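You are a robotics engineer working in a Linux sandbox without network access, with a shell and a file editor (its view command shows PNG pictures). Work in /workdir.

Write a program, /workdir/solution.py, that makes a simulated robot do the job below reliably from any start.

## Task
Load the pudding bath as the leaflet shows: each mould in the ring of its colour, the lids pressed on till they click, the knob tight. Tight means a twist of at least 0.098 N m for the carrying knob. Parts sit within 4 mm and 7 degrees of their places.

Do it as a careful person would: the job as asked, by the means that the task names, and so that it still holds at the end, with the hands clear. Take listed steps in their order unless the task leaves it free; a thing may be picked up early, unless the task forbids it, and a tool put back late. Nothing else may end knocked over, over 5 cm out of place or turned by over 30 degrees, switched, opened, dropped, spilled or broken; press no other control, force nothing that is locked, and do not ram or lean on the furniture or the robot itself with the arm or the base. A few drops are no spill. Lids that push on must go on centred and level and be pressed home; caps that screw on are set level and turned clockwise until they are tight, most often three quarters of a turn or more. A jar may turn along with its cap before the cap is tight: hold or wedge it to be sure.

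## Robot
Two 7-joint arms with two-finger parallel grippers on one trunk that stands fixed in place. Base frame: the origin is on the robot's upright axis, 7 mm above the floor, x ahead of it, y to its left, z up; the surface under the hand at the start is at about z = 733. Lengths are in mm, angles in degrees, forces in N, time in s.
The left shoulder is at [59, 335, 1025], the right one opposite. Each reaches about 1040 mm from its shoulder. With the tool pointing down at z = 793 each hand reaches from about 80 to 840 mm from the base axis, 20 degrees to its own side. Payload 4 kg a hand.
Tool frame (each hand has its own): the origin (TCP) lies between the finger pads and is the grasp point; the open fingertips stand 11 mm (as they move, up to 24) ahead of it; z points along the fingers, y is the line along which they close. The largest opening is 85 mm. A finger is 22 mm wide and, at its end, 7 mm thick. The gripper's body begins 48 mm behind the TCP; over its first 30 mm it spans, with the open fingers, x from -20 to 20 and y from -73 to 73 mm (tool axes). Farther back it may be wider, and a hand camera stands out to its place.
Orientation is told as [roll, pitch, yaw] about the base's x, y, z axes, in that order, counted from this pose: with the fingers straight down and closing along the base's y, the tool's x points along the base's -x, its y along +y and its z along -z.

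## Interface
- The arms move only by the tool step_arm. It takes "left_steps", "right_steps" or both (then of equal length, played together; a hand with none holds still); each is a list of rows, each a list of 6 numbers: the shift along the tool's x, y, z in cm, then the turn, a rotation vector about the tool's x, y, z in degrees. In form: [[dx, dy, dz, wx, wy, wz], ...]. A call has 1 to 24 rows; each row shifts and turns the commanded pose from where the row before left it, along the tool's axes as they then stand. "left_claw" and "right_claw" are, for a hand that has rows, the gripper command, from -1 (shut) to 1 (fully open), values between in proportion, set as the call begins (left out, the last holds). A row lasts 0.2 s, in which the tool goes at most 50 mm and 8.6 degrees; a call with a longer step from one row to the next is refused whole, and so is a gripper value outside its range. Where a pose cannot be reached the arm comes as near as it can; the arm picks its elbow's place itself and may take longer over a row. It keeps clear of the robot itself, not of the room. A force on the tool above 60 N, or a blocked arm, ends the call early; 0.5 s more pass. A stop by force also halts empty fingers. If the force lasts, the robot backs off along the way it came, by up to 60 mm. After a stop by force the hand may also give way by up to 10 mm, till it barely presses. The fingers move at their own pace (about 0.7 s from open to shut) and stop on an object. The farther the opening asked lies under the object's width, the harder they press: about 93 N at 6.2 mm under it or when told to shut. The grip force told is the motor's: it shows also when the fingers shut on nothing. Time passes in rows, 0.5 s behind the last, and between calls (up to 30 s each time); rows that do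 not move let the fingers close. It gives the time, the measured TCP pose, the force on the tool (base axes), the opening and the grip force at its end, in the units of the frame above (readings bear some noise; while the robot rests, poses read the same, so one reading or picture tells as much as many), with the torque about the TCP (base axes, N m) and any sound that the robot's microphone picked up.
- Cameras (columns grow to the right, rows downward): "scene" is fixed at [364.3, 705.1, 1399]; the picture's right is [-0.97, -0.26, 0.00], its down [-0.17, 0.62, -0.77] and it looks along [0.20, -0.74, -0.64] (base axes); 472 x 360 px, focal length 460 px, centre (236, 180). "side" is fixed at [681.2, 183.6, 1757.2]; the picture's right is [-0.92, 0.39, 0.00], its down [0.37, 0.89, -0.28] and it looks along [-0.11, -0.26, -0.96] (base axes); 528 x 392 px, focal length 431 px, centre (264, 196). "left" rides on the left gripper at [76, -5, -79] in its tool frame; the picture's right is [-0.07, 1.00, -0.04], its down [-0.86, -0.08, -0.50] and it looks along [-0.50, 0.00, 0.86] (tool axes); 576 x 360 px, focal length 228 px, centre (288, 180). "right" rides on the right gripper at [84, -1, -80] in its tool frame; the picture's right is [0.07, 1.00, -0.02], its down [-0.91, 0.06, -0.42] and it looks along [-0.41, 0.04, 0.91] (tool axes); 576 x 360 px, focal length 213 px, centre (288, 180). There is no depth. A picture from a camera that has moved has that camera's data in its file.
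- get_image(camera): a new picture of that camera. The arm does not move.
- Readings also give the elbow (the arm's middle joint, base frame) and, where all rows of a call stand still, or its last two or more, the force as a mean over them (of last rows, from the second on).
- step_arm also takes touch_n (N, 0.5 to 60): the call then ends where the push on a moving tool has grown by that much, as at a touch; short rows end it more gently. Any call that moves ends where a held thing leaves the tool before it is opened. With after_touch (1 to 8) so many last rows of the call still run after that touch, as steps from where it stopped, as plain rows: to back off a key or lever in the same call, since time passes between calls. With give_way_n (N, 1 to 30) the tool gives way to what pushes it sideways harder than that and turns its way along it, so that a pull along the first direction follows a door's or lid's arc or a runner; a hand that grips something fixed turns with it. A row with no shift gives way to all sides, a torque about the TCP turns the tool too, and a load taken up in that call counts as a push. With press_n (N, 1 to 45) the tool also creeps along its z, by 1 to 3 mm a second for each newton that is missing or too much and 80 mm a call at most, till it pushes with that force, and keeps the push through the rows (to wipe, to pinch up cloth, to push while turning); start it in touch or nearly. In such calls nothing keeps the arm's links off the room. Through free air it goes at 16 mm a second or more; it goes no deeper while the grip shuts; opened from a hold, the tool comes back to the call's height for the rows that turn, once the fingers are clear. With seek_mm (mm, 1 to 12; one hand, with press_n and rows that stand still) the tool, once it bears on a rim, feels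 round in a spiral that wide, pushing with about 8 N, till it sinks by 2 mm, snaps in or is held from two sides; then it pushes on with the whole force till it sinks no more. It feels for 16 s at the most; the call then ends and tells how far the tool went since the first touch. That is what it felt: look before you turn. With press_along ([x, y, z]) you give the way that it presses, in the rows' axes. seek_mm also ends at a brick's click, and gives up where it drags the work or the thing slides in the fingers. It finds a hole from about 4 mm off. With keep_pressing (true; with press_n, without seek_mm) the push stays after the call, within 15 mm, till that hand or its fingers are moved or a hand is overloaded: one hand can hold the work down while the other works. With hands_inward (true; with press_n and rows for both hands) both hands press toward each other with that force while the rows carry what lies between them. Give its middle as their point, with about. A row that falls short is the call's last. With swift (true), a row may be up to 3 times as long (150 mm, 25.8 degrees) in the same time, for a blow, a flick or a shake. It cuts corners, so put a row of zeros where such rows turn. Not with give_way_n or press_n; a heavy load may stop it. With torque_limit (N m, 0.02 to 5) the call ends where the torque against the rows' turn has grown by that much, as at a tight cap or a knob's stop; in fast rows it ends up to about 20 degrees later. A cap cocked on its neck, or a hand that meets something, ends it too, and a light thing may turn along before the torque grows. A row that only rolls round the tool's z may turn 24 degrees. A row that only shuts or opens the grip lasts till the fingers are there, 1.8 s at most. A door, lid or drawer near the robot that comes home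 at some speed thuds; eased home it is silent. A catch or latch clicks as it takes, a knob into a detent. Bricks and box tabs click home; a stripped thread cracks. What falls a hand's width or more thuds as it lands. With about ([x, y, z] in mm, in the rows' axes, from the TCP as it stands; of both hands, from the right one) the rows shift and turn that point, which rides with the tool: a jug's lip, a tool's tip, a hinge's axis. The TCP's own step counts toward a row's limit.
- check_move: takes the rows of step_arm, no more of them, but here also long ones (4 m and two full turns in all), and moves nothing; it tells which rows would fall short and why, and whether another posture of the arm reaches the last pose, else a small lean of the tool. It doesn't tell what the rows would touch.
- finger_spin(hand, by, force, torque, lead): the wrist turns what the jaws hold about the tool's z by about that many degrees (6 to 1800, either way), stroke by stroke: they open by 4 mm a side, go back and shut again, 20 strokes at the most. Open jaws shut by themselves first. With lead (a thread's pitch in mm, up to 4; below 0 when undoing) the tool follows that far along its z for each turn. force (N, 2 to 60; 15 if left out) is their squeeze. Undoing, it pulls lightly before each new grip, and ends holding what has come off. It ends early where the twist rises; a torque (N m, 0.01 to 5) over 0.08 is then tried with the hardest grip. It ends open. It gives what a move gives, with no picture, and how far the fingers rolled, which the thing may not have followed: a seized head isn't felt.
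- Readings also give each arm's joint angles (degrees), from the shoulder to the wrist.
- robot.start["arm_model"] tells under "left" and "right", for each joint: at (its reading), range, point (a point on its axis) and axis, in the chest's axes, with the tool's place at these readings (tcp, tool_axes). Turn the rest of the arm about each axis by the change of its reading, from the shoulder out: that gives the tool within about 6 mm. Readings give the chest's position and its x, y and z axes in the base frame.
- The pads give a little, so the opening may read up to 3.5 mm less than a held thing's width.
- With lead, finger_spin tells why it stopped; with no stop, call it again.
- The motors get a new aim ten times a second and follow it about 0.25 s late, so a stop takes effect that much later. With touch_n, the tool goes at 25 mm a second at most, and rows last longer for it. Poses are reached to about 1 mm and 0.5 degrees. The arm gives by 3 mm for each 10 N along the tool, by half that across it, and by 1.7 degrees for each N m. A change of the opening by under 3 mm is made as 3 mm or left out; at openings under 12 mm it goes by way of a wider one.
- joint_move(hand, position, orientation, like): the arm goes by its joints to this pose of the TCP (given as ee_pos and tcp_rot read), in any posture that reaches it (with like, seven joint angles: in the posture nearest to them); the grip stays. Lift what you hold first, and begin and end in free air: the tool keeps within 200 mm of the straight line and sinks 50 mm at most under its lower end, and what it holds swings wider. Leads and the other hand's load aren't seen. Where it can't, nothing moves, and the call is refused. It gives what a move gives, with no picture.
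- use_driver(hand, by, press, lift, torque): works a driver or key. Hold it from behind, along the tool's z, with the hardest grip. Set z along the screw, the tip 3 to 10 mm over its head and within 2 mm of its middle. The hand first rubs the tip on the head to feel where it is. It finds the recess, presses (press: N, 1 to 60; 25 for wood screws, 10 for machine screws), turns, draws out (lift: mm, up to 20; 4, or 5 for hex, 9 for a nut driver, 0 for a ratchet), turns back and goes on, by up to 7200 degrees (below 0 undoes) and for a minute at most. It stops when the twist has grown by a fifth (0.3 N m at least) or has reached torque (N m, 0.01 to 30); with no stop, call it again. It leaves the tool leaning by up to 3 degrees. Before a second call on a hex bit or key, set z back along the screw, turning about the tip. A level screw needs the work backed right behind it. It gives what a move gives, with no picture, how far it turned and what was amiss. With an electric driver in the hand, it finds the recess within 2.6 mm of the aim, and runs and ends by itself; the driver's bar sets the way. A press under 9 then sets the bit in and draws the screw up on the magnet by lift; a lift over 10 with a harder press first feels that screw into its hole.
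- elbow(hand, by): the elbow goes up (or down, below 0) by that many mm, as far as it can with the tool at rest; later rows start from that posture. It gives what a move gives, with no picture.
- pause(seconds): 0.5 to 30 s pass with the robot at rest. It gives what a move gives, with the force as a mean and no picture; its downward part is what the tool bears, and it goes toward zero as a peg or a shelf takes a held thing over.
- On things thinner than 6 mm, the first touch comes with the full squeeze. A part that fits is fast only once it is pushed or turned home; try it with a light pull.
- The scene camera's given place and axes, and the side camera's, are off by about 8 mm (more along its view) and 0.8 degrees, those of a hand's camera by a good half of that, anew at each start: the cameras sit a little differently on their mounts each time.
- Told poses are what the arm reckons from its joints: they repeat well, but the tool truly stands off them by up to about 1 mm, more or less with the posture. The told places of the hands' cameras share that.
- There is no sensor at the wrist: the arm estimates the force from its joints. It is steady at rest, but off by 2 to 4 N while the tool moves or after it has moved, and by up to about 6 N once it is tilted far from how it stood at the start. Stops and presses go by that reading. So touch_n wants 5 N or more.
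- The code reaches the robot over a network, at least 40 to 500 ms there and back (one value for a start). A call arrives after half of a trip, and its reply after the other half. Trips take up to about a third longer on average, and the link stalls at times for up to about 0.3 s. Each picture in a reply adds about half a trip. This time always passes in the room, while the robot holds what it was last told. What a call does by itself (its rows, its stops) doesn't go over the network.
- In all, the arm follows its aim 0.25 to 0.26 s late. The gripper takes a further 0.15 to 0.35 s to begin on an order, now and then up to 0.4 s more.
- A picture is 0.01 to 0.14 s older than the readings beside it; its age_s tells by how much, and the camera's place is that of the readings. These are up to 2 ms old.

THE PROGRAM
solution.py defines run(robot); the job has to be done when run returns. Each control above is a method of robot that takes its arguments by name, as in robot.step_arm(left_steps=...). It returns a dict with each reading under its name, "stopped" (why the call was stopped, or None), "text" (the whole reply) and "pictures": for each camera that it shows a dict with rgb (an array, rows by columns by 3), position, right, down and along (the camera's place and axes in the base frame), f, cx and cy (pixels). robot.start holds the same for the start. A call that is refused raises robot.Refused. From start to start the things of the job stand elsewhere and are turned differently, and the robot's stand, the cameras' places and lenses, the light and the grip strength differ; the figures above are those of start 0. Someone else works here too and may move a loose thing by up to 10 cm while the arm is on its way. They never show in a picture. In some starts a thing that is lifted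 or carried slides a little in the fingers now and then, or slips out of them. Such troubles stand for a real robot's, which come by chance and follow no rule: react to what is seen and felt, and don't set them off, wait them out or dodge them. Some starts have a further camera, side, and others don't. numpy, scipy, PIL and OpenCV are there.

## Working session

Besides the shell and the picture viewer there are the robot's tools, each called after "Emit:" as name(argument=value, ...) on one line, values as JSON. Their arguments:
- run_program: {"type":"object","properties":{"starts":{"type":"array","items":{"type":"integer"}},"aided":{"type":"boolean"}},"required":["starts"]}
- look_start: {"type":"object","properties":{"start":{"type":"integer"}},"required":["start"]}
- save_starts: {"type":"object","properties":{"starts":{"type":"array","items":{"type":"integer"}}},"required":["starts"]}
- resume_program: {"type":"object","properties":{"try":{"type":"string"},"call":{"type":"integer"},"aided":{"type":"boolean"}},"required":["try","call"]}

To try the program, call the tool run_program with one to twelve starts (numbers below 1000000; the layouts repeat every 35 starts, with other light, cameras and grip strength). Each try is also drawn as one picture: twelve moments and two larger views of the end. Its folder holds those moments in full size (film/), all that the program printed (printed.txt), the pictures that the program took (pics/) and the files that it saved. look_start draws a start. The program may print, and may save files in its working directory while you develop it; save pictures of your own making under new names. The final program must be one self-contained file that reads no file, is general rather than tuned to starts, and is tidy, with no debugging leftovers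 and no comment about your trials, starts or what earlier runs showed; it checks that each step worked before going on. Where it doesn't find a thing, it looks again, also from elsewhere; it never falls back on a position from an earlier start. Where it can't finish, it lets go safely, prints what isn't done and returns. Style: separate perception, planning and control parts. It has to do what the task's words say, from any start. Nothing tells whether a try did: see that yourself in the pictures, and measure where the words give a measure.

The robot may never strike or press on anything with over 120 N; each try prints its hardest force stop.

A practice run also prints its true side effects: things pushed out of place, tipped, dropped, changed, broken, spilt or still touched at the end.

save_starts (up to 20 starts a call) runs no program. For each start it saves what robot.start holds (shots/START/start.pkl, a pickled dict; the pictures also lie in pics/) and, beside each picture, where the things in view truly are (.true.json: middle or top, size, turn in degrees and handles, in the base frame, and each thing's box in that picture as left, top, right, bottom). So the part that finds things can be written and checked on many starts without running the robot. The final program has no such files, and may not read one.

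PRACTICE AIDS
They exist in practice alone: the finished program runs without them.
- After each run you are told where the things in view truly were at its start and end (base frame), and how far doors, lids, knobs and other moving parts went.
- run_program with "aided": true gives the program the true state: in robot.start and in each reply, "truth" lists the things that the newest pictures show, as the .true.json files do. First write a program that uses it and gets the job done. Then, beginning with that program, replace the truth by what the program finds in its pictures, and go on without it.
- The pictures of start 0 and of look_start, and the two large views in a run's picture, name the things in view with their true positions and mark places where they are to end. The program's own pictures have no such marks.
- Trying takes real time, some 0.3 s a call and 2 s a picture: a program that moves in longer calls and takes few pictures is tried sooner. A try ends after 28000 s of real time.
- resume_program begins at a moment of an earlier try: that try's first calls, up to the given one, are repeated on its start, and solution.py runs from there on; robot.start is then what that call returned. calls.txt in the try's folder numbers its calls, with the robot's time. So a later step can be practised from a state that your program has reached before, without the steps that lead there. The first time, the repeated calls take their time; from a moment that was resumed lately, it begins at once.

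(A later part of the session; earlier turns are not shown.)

```bash
cd /workdir/dev; cat dbg.py x_survey.py lib.py ed.py show.py
```

```text
# ---------------------------------------------------------------- DEV ONLY
import pickle as _pk, traceback as _tb, time as _time
_log=open('log.txt','w'); _REC=[]; _ST={'truth':{}, 'tag':'', 'n':0, 't':0,'last':[]}
def LOG(*a):
    _log.write(' '.join(str(np.round(x,1).tolist()) if isinstance(x,np.ndarray) else (f'{x:.2f}' if isinstance(x,float) else str(x)) for x in a)+'\n');_log.flush()
def _short(n):
    return {'black iron pan':'pan','mould rack':'rack','mould lid':'lid','carrying knob':'knob'}.get(n,n.replace(' pudding mould',' mould'))
def TRUE(th):
    c=[t for t in _ST['last'] if _short(t['name'])==th.name]
    return min(c,key=lambda t:apart(t['centre'],th.foot)) if c else None
def CMP(th):
    t=TRUE(th); s=f"{th.name} {np.round(th.foot,1).tolist()} yaw {th.yaw:.1f} lean {th.lean:.1f}"
    if t: s+=f" | err {np.round(th.foot-np.r_[t['centre'][:2],t['foot_top_z'][0]],1).tolist()} tyaw {t['yaw']:.0f} ttilt {t['tilt']}"
    return s
_call=Link.call
def _c(self,name,**a):
    r=_call(self,name,**a);_ST['n']+=1;_ST['t']=r.get('t',_ST['t'])
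    extra=[x[:110] for x in r['text'].split('\n') if x and not x.startswith(('left_','right_','chest','t:')) and 'joints allow' not in x and 'pics/' not in x and '.png' not in x]
    if name=='get_image':
        h=a['camera'];p=r['pictures'][h];_ST['last']=r.get('truth') or []
        _REC.append(dict(n=_ST['n'],hand=h,pic={k:v for k,v in p.items() if k!='rgb'},png=cv2.imencode('.png',p['rgb'])[1],tag=_ST['tag'],truth=r.get('truth'),
            rd={k:v for k,v in self.readings.items() if k.startswith(('left_','right_'))}))
        LOG(f"   #{_ST['n']} pic {len(_REC)-1} {h}",[x for x in extra if 'heard' in x] or '')
    else:
        h='left' if 'left_steps' in a or a.get('hand')=='left' else 'right'
        o={k:v for k,v in a.items() if 'steps' not in k and 'claw' not in k and k!='press_along'}
        P=Arm(self,h).pose
        LOG(f"   #{_ST['n']} t{r['t']:.0f} {h[0]} x{len(a.get(h+'_steps',[]))}",P.tcp,f"h{P.heading:.1f} t{P.tilt:.1f} F",r[h+'_ft_force'],'Mz',r[h+'_moment'][2],'gap',r[h+'_finger_gap'],r[h+'_grasp_force'],o or '',extra or '')
    return r
Link.call=_c
def _wrap(owner,name,show=None,tag=False):
    f=getattr(owner,name) if owner else globals()[name]
    def g(*a,**k):
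        if tag:
            old=_ST['tag'];_ST['tag']=(old+'/' if old else '')+name+''.join(':'+(x.name if isinstance(x,Thing) else x) for x in a[1:] if isinstance(x,(Thing,str)))
            LOG('>>',_ST['tag'])
        try: r=f(*a,**k)
        except Trouble as e:
            if not getattr(e,'_l',0): LOG('!! TROUBLE',name,e);e._l=1
            raise
        finally:
            if tag:_ST['tag']=old
        if show: LOG('  =',name,show(r,*a))
        return r
    if owner: setattr(owner,name,g)
    else: globals()[name]=g
def _finish():
    _pk.dump(_REC,open('rec.pkl','wb'))
def run(robot):
  try:
    link=Link(robot);sc=Scene();arms={h:Arm(link,h) for h in SIDE};tr={}
    def look(h,p,tag):
        a=arms[h];a.follow(route(sc,h,a.pose,p,NARROW),NARROW);_ST['tag']=tag;a.picture()
        for t in _ST['last']: tr[_short(t['name'])]=t
    for h in SIDE:
        o='left' if h=='right' else 'right';arms[o].follow([rest_pose(o,740)],NARROW)
        for p in survey_viewpoints(h,740,0): look(h,p,'survey')
    def th(n):
        t=tr[n];return Thing(n,np.r_[t['centre'][:2],t['foot_top_z'][0]],tr['pan']['size'][0]/354,turned(t['yaw']*UP))
    rack,pan=th('rack'),th('pan');sc.table=rack.foot[2]
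    h=min(SIDE,key=lambda h:apart(shoulder(h),rack.foot))
    if h=='left': arms['right'].follow([rest_pose('right',740)])
    for p in calibration_viewpoints(h,rack,arms[h].pose.heading): look(h,p,'cal')
    look(h,viewpoint(h,pan.at(PAN_TOP*UP),(pan.yaw%180)-90,26.,240.,0.),'pan')
  finally:_finish()
import os,pickle,json,glob,sys,time
D=os.path.dirname(os.path.abspath(__file__))
for f in sorted(glob.glob(D+'/p[1-5]_*.py')): exec(compile(open(f).read(),f,'exec'))
IDS=list(range(20))+[35,36,37,38,44,49,52,70,87,105]
def truth(i):
    d={}
    for f in glob.glob(f'/workdir/shots/{i}/pics/*.true.json'):
        for t in json.load(open(f))['things']: d[(t['name'],tuple(t['centre']))]=t
    return list(d.values())
def rmat(rpy): return Rotation.from_euler('xyz',rpy,degrees=True).as_matrix()@np.diag([-1.,1,-1])
def mkview(eye,h,pic,rd):
    v=View(eye,pic,np.array(rd[h+'_ee_pos']),rmat(rd[h+'_tcp_rot']),rd[h+'_finger_gap']);v.raw=pic['rgb'];return v
def short(n):
    return {'black iron pan':'pan','mould rack':'rack','mould lid':'lid','carrying knob':'knob'}.get(n,n.replace(' pudding mould',' mould'))
def nearest(tr,th):
    c=[t for t in tr if short(t['name'])==th.name]
    return min(c,key=lambda t:apart(t['centre'],th.foot)) if c else None
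def save(ims,cols,fn):
    ims=list(ims)
    while len(ims)%cols: ims.append(ims[0]*0)
    cv2.imwrite(fn,np.vstack([np.hstack(ims[i:i+cols]) for i in range(0,len(ims),cols)])[...,::-1])
def overlay(v,th,size=(300,300),pad=10,reach=2.5,others=(),text='',marks=True):
    uv=np.concatenate([v.project(th.at(c[0])) for c in contours(th,v)])
    lo=np.maximum(uv.min(0)-pad,0);hi=np.minimum(uv.max(0)+pad,[576,360]);Z=min(size[0]/(hi-lo)[0],size[1]/(hi-lo)[1])
    im=cv2.warpAffine(np.nan_to_num(v.rgb,nan=.1),np.array([[Z,0,-lo[0]*Z],[0,Z,-lo[1]*Z]]),size,flags=cv2.INTER_CUBIC)
    im=np.clip(im*150,0,255).astype(np.uint8)
    if marks:
        for q in (uv-lo)*Z: cv2.circle(im,tuple(np.rint(q).astype(int)),1,(255,0,255),-1)
        for q in (Trace(v,th,reach,others).pixels-lo)*Z: cv2.circle(im,tuple(np.rint(q).astype(int)),1,(0,255,255),-1)
    cv2.putText(im,text,(3,12),0,.45,(255,255,0));return im
def load(run):
    R=pickle.load(open(glob.glob(f'/workdir/runs/{run}/rec.pkl')[0],'rb'))
    for r in R: r['pic']['rgb']=cv2.imdecode(r['png'],1)
    return R
def rv(r,eyes): return mkview(eyes[r['hand']],r['hand'],r['pic'],r['rd'])
def alltruth(R):
    d={}
    for r in R:
        for t in r['truth'] or []: d[(t['name'],tuple(t['centre']))]=t
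    return list(d.values())
def tthing(t,sc):
    n=short(t['name']).split()
    return Thing(n[-1],np.r_[t['centre'][:2],t['foot_top_z'][0]],sc,turned(t['yaw']*UP),n[0] if len(n)>1 else '')
def surveyed(pat='01[12]_*'):
    cal=pickle.load(open('/workdir/dev/cal2.pkl','rb'))
    for run,(h,off,foot,yaw,s) in cal.items():
        R=load(run);tr=alltruth(R);eyes={k:Eye() for k in SIDE};vs=[rv(r,eyes) for r in R];eyes[h].offset=off
        yield run,R,tr,vs,Thing('rack',foot,s,turned(yaw*UP))
def sub(f,*pairs):
    s=open(f).read()
    for a,b in zip(pairs[::2],pairs[1::2]):
        if isinstance(a,tuple):
            i=s.index(a[0]);j=s.index(a[1],i+1) if a[1] else len(s);s=s[:i]+b+s[j:]
        else:
            assert s.count(a)==1,(f,s.count(a),a);s=s.replace(a,b)
    open(f,'w').write(s)
P1,P2,P3,P4,P5='p1_common.py','p2_perception.py','p3_planning.py','p4_control.py','p5_job.py'
from lib import *
# show.py scale cols run:idx,idx run:...
k=float(sys.argv[1]);ims=[]
for a in sys.argv[3:]:
    run,idx=a.split(':');R=load(run)
    for i in (eval(f'list(range({idx.replace("-",",")}))') if '-' in idx[1:] else map(int,idx.split(','))):
        im=cv2.resize(R[i]['pic']['rgb'],None,fx=k,fy=k,interpolation=cv2.INTER_AREA if k<1 else cv2.INTER_CUBIC);cv2.putText(im,f"{run} {i} {R[i]['tag'][-30:]}",(3,12),0,.4,(255,255,0));ims.append(im)
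save(ims,int(sys.argv[2]),'/workdir/dev/a.png')
```

```bash
cd /workdir; ls runs; ls start0/pics; cat dev/t4.py dev/t5.py dev/t6.py; sed -n 1,40p dev/summ.txt
```

```text
002_start0
004_start0
005_start0
006_start0
007_start0
008_start0
009_start0
010_start0
011_start1
011_start3
012_start12
012_start14
012_start142
012_start145
012_start150
012_start153
012_start155
012_start159
012_start17
012_start4
012_start7
012_start9
000_left.json
000_left.png
000_right.json
000_right.png
000_scene.json
000_scene.png
000_side.json
000_side.png
from lib import *
import lib
cal=pickle.load(open('cal.pkl','rb'));rows=[];ims=[];new={}
for run,(h,off,foot,yaw,s) in cal.items():
    R=load(run);tr=alltruth(R);eyes={k:Eye() for k in SIDE};eye=eyes[h];eye.offset=off
    P=[t for t in tr if 'iron pan' in t['name']][0];sc=P['size'][0]/354
    vs=[rv(r,eyes) for r in R if r['hand']==h]
    rack=Thing('rack',foot,s,turned(yaw*UP));T=tthing(nearest(tr,rack),sc)
    trs=[Trace(v,rack,2.5,[rack]) for v in vs];M=[q.model.copy() for q in trs];A=np.array(list(RING_AT.values()))
    def res(x):
        eye.offset=x[:6];t=replace(rack.moved(x[6:9],x[9]*UP),scale=sc);res.t=t
        for q,m in zip(trs,M):
            k=abs(m[:,:1]-A).argmin(1);q.model=m.copy();q.model[:,0]-=A[k];q.model[:,:2]*=x[12]/RING_RADIUS;q.model[:,0]+=np.array([-x[10],-x[11],x[11],x[10]])[k]
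        return np.concatenate([q.misfit(t) for q in trs]+[x[:6]*[.05,.05,.05,.5,.5,.5]])
    r=least_squares(res,np.r_[off,np.zeros(4),118,50,30],loss='soft_l1',f_scale=.3);res(r.x);rows.append(np.r_[r.x[10:],(res.t.foot-T.foot)[2]/sc+PLATE_TOP])
    new[run]=(h,eye.offset,res.t.foot+.8*UP,res.t.yaw,sc)
    pan=tthing(P,sc);pan.foot[2]=res.t.foot[2]+.8
    g=np.moveaxis(np.mgrid[-60:60:.4,90:190:.4],0,-1)[...,::-1];g=np.dstack([g,np.full(g.shape[:2],40)])
    im=np.clip(np.nan_to_num(vs[-1].sample(vs[-1].project(pan.at(g))))*200,0,255).astype(np.uint8)
    for y in (-47.2,-43.5,43.5,47.2): im[int((y+60)/.4),:40:2]=(255,0,255)
    for x in (158.8,162.5,177): im[130:170:2,int((x-90)/.4)]=(255,0,255)
    ims.append(im)
print(np.mean(rows,0).round(2),np.std(rows,0).round(2));save(ims,7,'a.png');pickle.dump(new,open('cal2.pkl','wb'))
from lib import *
ims=[]
for run,R,tr,vs,rack in surveyed():
    T=rack.foot[2];s=rack.scale;t0=time.time()
    pan=find_pan(vs[:6],T,s)
    if pan is None: print(run,'NO PAN');continue
    P=tthing(nearest(tr,pan),s);e=lambda p:f"{np.round((p.foot-P.foot)[:2]-(rack.foot-tthing(nearest(tr,rack),s).foot)[:2],1)} {wrap(2*(p.yaw-P.yaw))/2:.2f}"
    p1,a1=fit(pan,vs[-1:],SLIDE_AND_TURN,[rack],(8,5,3,2));p2,a2=fit(p1,vs[6:11],SLIDE_AND_TURN,[rack])
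    t1=time.time();L=find_loose(vs,T,s);t2=time.time()
    good=[];txt=''
    for th in L:
        t=nearest(tr,th)
        if t and apart(t['centre'],th.foot)<15: good.append(th);txt+=f"{apart(t['centre'],th.foot):.0f} "
        else: txt+=f"[{th.name} {th.foot[:2].round()}] "
    print(run[4:],'|',e(p1),f'{a1:.2f} |',e(p2),f'{a2:.2f} |',len(good),txt,f'{t1-t0:.1f} {t2-t1:.1f}')
    c=Clutter(vs,T,good+[p1,rack]);g=Grid()
    im=np.nanmedian([v.from_above(g,T) for v in vs],0);im=np.clip(np.nan_to_num(im)*130,0,255).astype(np.uint8)
    m=(c.distance_of(g.points)<0).astype(np.uint8);im[m>0,2]//=2;im[cv2.morphologyEx(m,cv2.MORPH_GRADIENT,np.ones((2,2)))>0]=(255,0,255)
    ims.append(cv2.resize(im[::-1,::-1],None,fx=.75,fy=.75,interpolation=cv2.INTER_AREA))
save(ims,4,'a.png')
from lib import *
from collections import defaultdict
S=defaultdict(list);bad=[];miss=[]
for run,R,tr,vs,rack in surveyed():
    T=rack.foot[2];s=rack.scale
    pan=find_pan(vs[:6],T,s);P=tthing(nearest(tr,pan),s);p1,a1=fit(align(pan,vs[-1]),vs[-1:],SLIDE_AND_TURN,[rack],(3,2))
    print(run[4:],np.round((pan.foot-P.foot)[:2]),np.round((p1.foot-P.foot)[:2],1),round(a1,2),end='; ')
    parts=[tthing(t,s) for t in tr if short(t['name']).split()[-1] in FACE]
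    for i,v in enumerate(vs):
        F=[(a,th) for k in FACE for a,th in find_round(v,k,T,s,Grid())]
        for a,th in F:
            if not any(p.name==th.name and apart(p.foot,th.foot)<20 for p in parts): bad.append(overlay(v,th,(130,130),20,text=f'{th.name} {a:.2f}',marks=False))
        for p in parts:
            r,z=FACE[p.kind];pts=p.at(circle(r+4,z))
            if not np.isfinite(v.colours(pts)).all() or v.hidden(pts,[q for q in parts if q is not p]).mean()>.1: continue
            ob=np.degrees(np.arctan2(apart(v.origin,p.foot),v.origin[2]-p.foot[2]-z))
            a=[a for a,th in F if th.name==p.name and apart(p.foot,th.foot)<20]
            S[p.name,ob>35].append(a[0] if a else 0)
            if ob<45 and not a: miss.append(overlay(v,p,(130,130),14,text=f'{run[9:]} {i} {ob:.0f}',marks=False))
print()
for k in sorted(S): print(k,len(S[k]),np.mean(np.array(S[k])>0).round(2),np.percentile(S[k],[5,25,50]).round(2))
print(len(bad),len(miss));save(bad[:24]+[bad[0]*0]+miss[:35],12,'a.png')
== 0 ['scene', 'right', 'left', 'side'] [504.0, 203.7, 1014.1] [508.2, -189.7, 1002.5] [ 364.3  705.1 1399. ]
    black iron pan [628.0, 10.0, 752.0] [330.0, 88.0, 38.0] -79.0 0 [733.0, 770.0] 
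    blue pudding mould [509.0, 135.0, 756.0] [49.0, 49.0, 47.0] -50.0 0 [733.0, 780.0] 
    carrying knob [806.0, -259.0, 746.0] [30.0, 30.0, 26.0] -172.0 0 [733.0, 759.0] 
    green pudding mould [399.0, 92.0, 756.0] [49.0, 49.0, 47.0] 169.0 0 [733.0, 780.0] 
    lime pick [587.0, -363.0, 768.0] [30.0, 6.0, 60.0] -57.0 4 [737.0, 799.0] 
    lime pick [635.0, -331.0, 768.0] [30.0, 6.0, 60.0] -57.0 4 [737.0, 799.0] 
    lime pick [682.0, -300.0, 768.0] [30.0, 6.0, 60.0] -57.0 4 [737.0, 799.0] 
    mould lid [511.0, -168.0, 745.0] [56.0, 56.0, 24.0] 150.0 0 [733.0, 757.0] 
    mould lid [527.0, 289.0, 745.0] [56.0, 56.0, 24.0] -3.0 0 [733.0, 757.0] 
    mould lid [540.0, -86.0, 745.0] [56.0, 56.0, 24.0] 82.0 0 [733.0, 757.0] 
    mould lid [657.0, 248.0, 745.0] [56.0, 56.0, 24.0] 160.0 0 [733.0, 757.0] 
    mould rack [752.0, -40.0, 778.0] [283.0, 68.0, 91.0] 95.0 0 [733.0, 824.0] 
    red pudding mould [581.0, -268.0, 756.0] [49.0, 49.0, 47.0] -68.0 0 [733.0, 780.0] 
    tasting spoon [616.0, -407.0, 781.0] [19.0, 7.0, 87.0] -57.0 0 [738.0, 825.0] 
    tasting spoon [664.0, -376.0, 781.0] [19.0, 7.0, 87.0] -57.0 0 [738.0, 825.0] 
    yellow pudding mould [433.0, -20.0, 756.0] [49.0, 49.0, 47.0] -83.0 0 [733.0, 780.0] 
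== 1 ['scene', 'right', 'left', 'side'] [530.1, 120.0, 1000.7] [524.7, -343.1, 1021.1] [ 356.9 -873.5 1444.9]
    black iron pan [650.0, -139.0, 753.0] [330.0, 88.0, 38.0] -88.0 0 [734.0, 772.0] 
    blue pudding mould [480.0, -402.0, 758.0] [49.0, 49.0, 47.0] 151.0 0 [734.0, 781.0] 
    carrying knob [581.0, 99.0, 747.0] [30.0, 30.0, 26.0] 101.0 0 [734.0, 760.0] 
    green pudding mould [478.0, -224.0, 758.0] [49.0, 49.0, 47.0] -93.0 0 [734.0, 781.0] 
    lime pick [535.0, -468.0, 767.0] [28.0, 6.0, 57.0] -98.0 4 [738.0, 797.0] 
    lime pick [589.0, -476.0, 767.0] [28.0, 6.0, 57.0] -98.0 4 [738.0, 797.0] 
    lime pick [642.0, -484.0, 767.0] [28.0, 6.0, 57.0] -98.0 4 [738.0, 797.0] 
    mould lid [455.0, 85.0, 747.0] [56.0, 56.0, 24.0] -6.0 0 [734.0, 759.0] 
    mould lid [535.0, -288.0, 747.0] [56.0, 56.0, 24.0] 176.0 0 [734.0, 759.0] 
    mould lid [645.0, -369.0, 747.0] [56.0, 56.0, 24.0] -97.0 0 [734.0, 759.0] 
    mould lid [840.0, -399.0, 747.0] [56.0, 56.0, 24.0] 18.0 0 [734.0, 759.0] 
    mould rack [769.0, -223.0, 780.0] [283.0, 68.0, 91.0] -97.0 0 [734.0, 825.0] 
    red pudding mould [547.0, -157.0, 758.0] [49.0, 49.0, 47.0] -1.0 0 [734.0, 781.0] 
    tasting spoon [529.0, -518.0, 780.0] [18.0, 7.0, 82.0] -99.0 0 [739.0, 821.0] 
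    tasting spoon [582.0, -526.0, 780.0] [18.0, 7.0, 82.0] -99.0 0 [739.0, 821.0] 
    yellow pudding mould [753.0, 66.0, 758.0] [49.0, 49.0, 47.0] 178.0 0 [734.0, 781.0] 
== 2 ['scene', 'right', 'left', 'side'] [461.8, 287.0, 1078.9] [450.0, -92.9, 1048.8] [ 154.5 -862.4 1584.7]
    black iron pan [594.0, 108.0, 766.0] [326.0, 87.0, 37.0] -85.0 0 [747.0, 784.0] 
    blue pudding mould [430.0, 195.0, 770.0] [48.0, 48.0, 46.0] 115.0 0 [747.0, 793.0] 
    carrying knob [859.0, -116.0, 760.0] [30.0, 30.0, 25.0] -39.0 0 [747.0, 773.0] 
    green pudding mould [371.0, 290.0, 770.0] [48.0, 48.0, 46.0] -5.0 0 [747.0, 793.0] 
    lime pick [648.0, -235.0, 782.0] [30.0, 6.0, 60.0] -82.0 4 [751.0, 813.0] 
```

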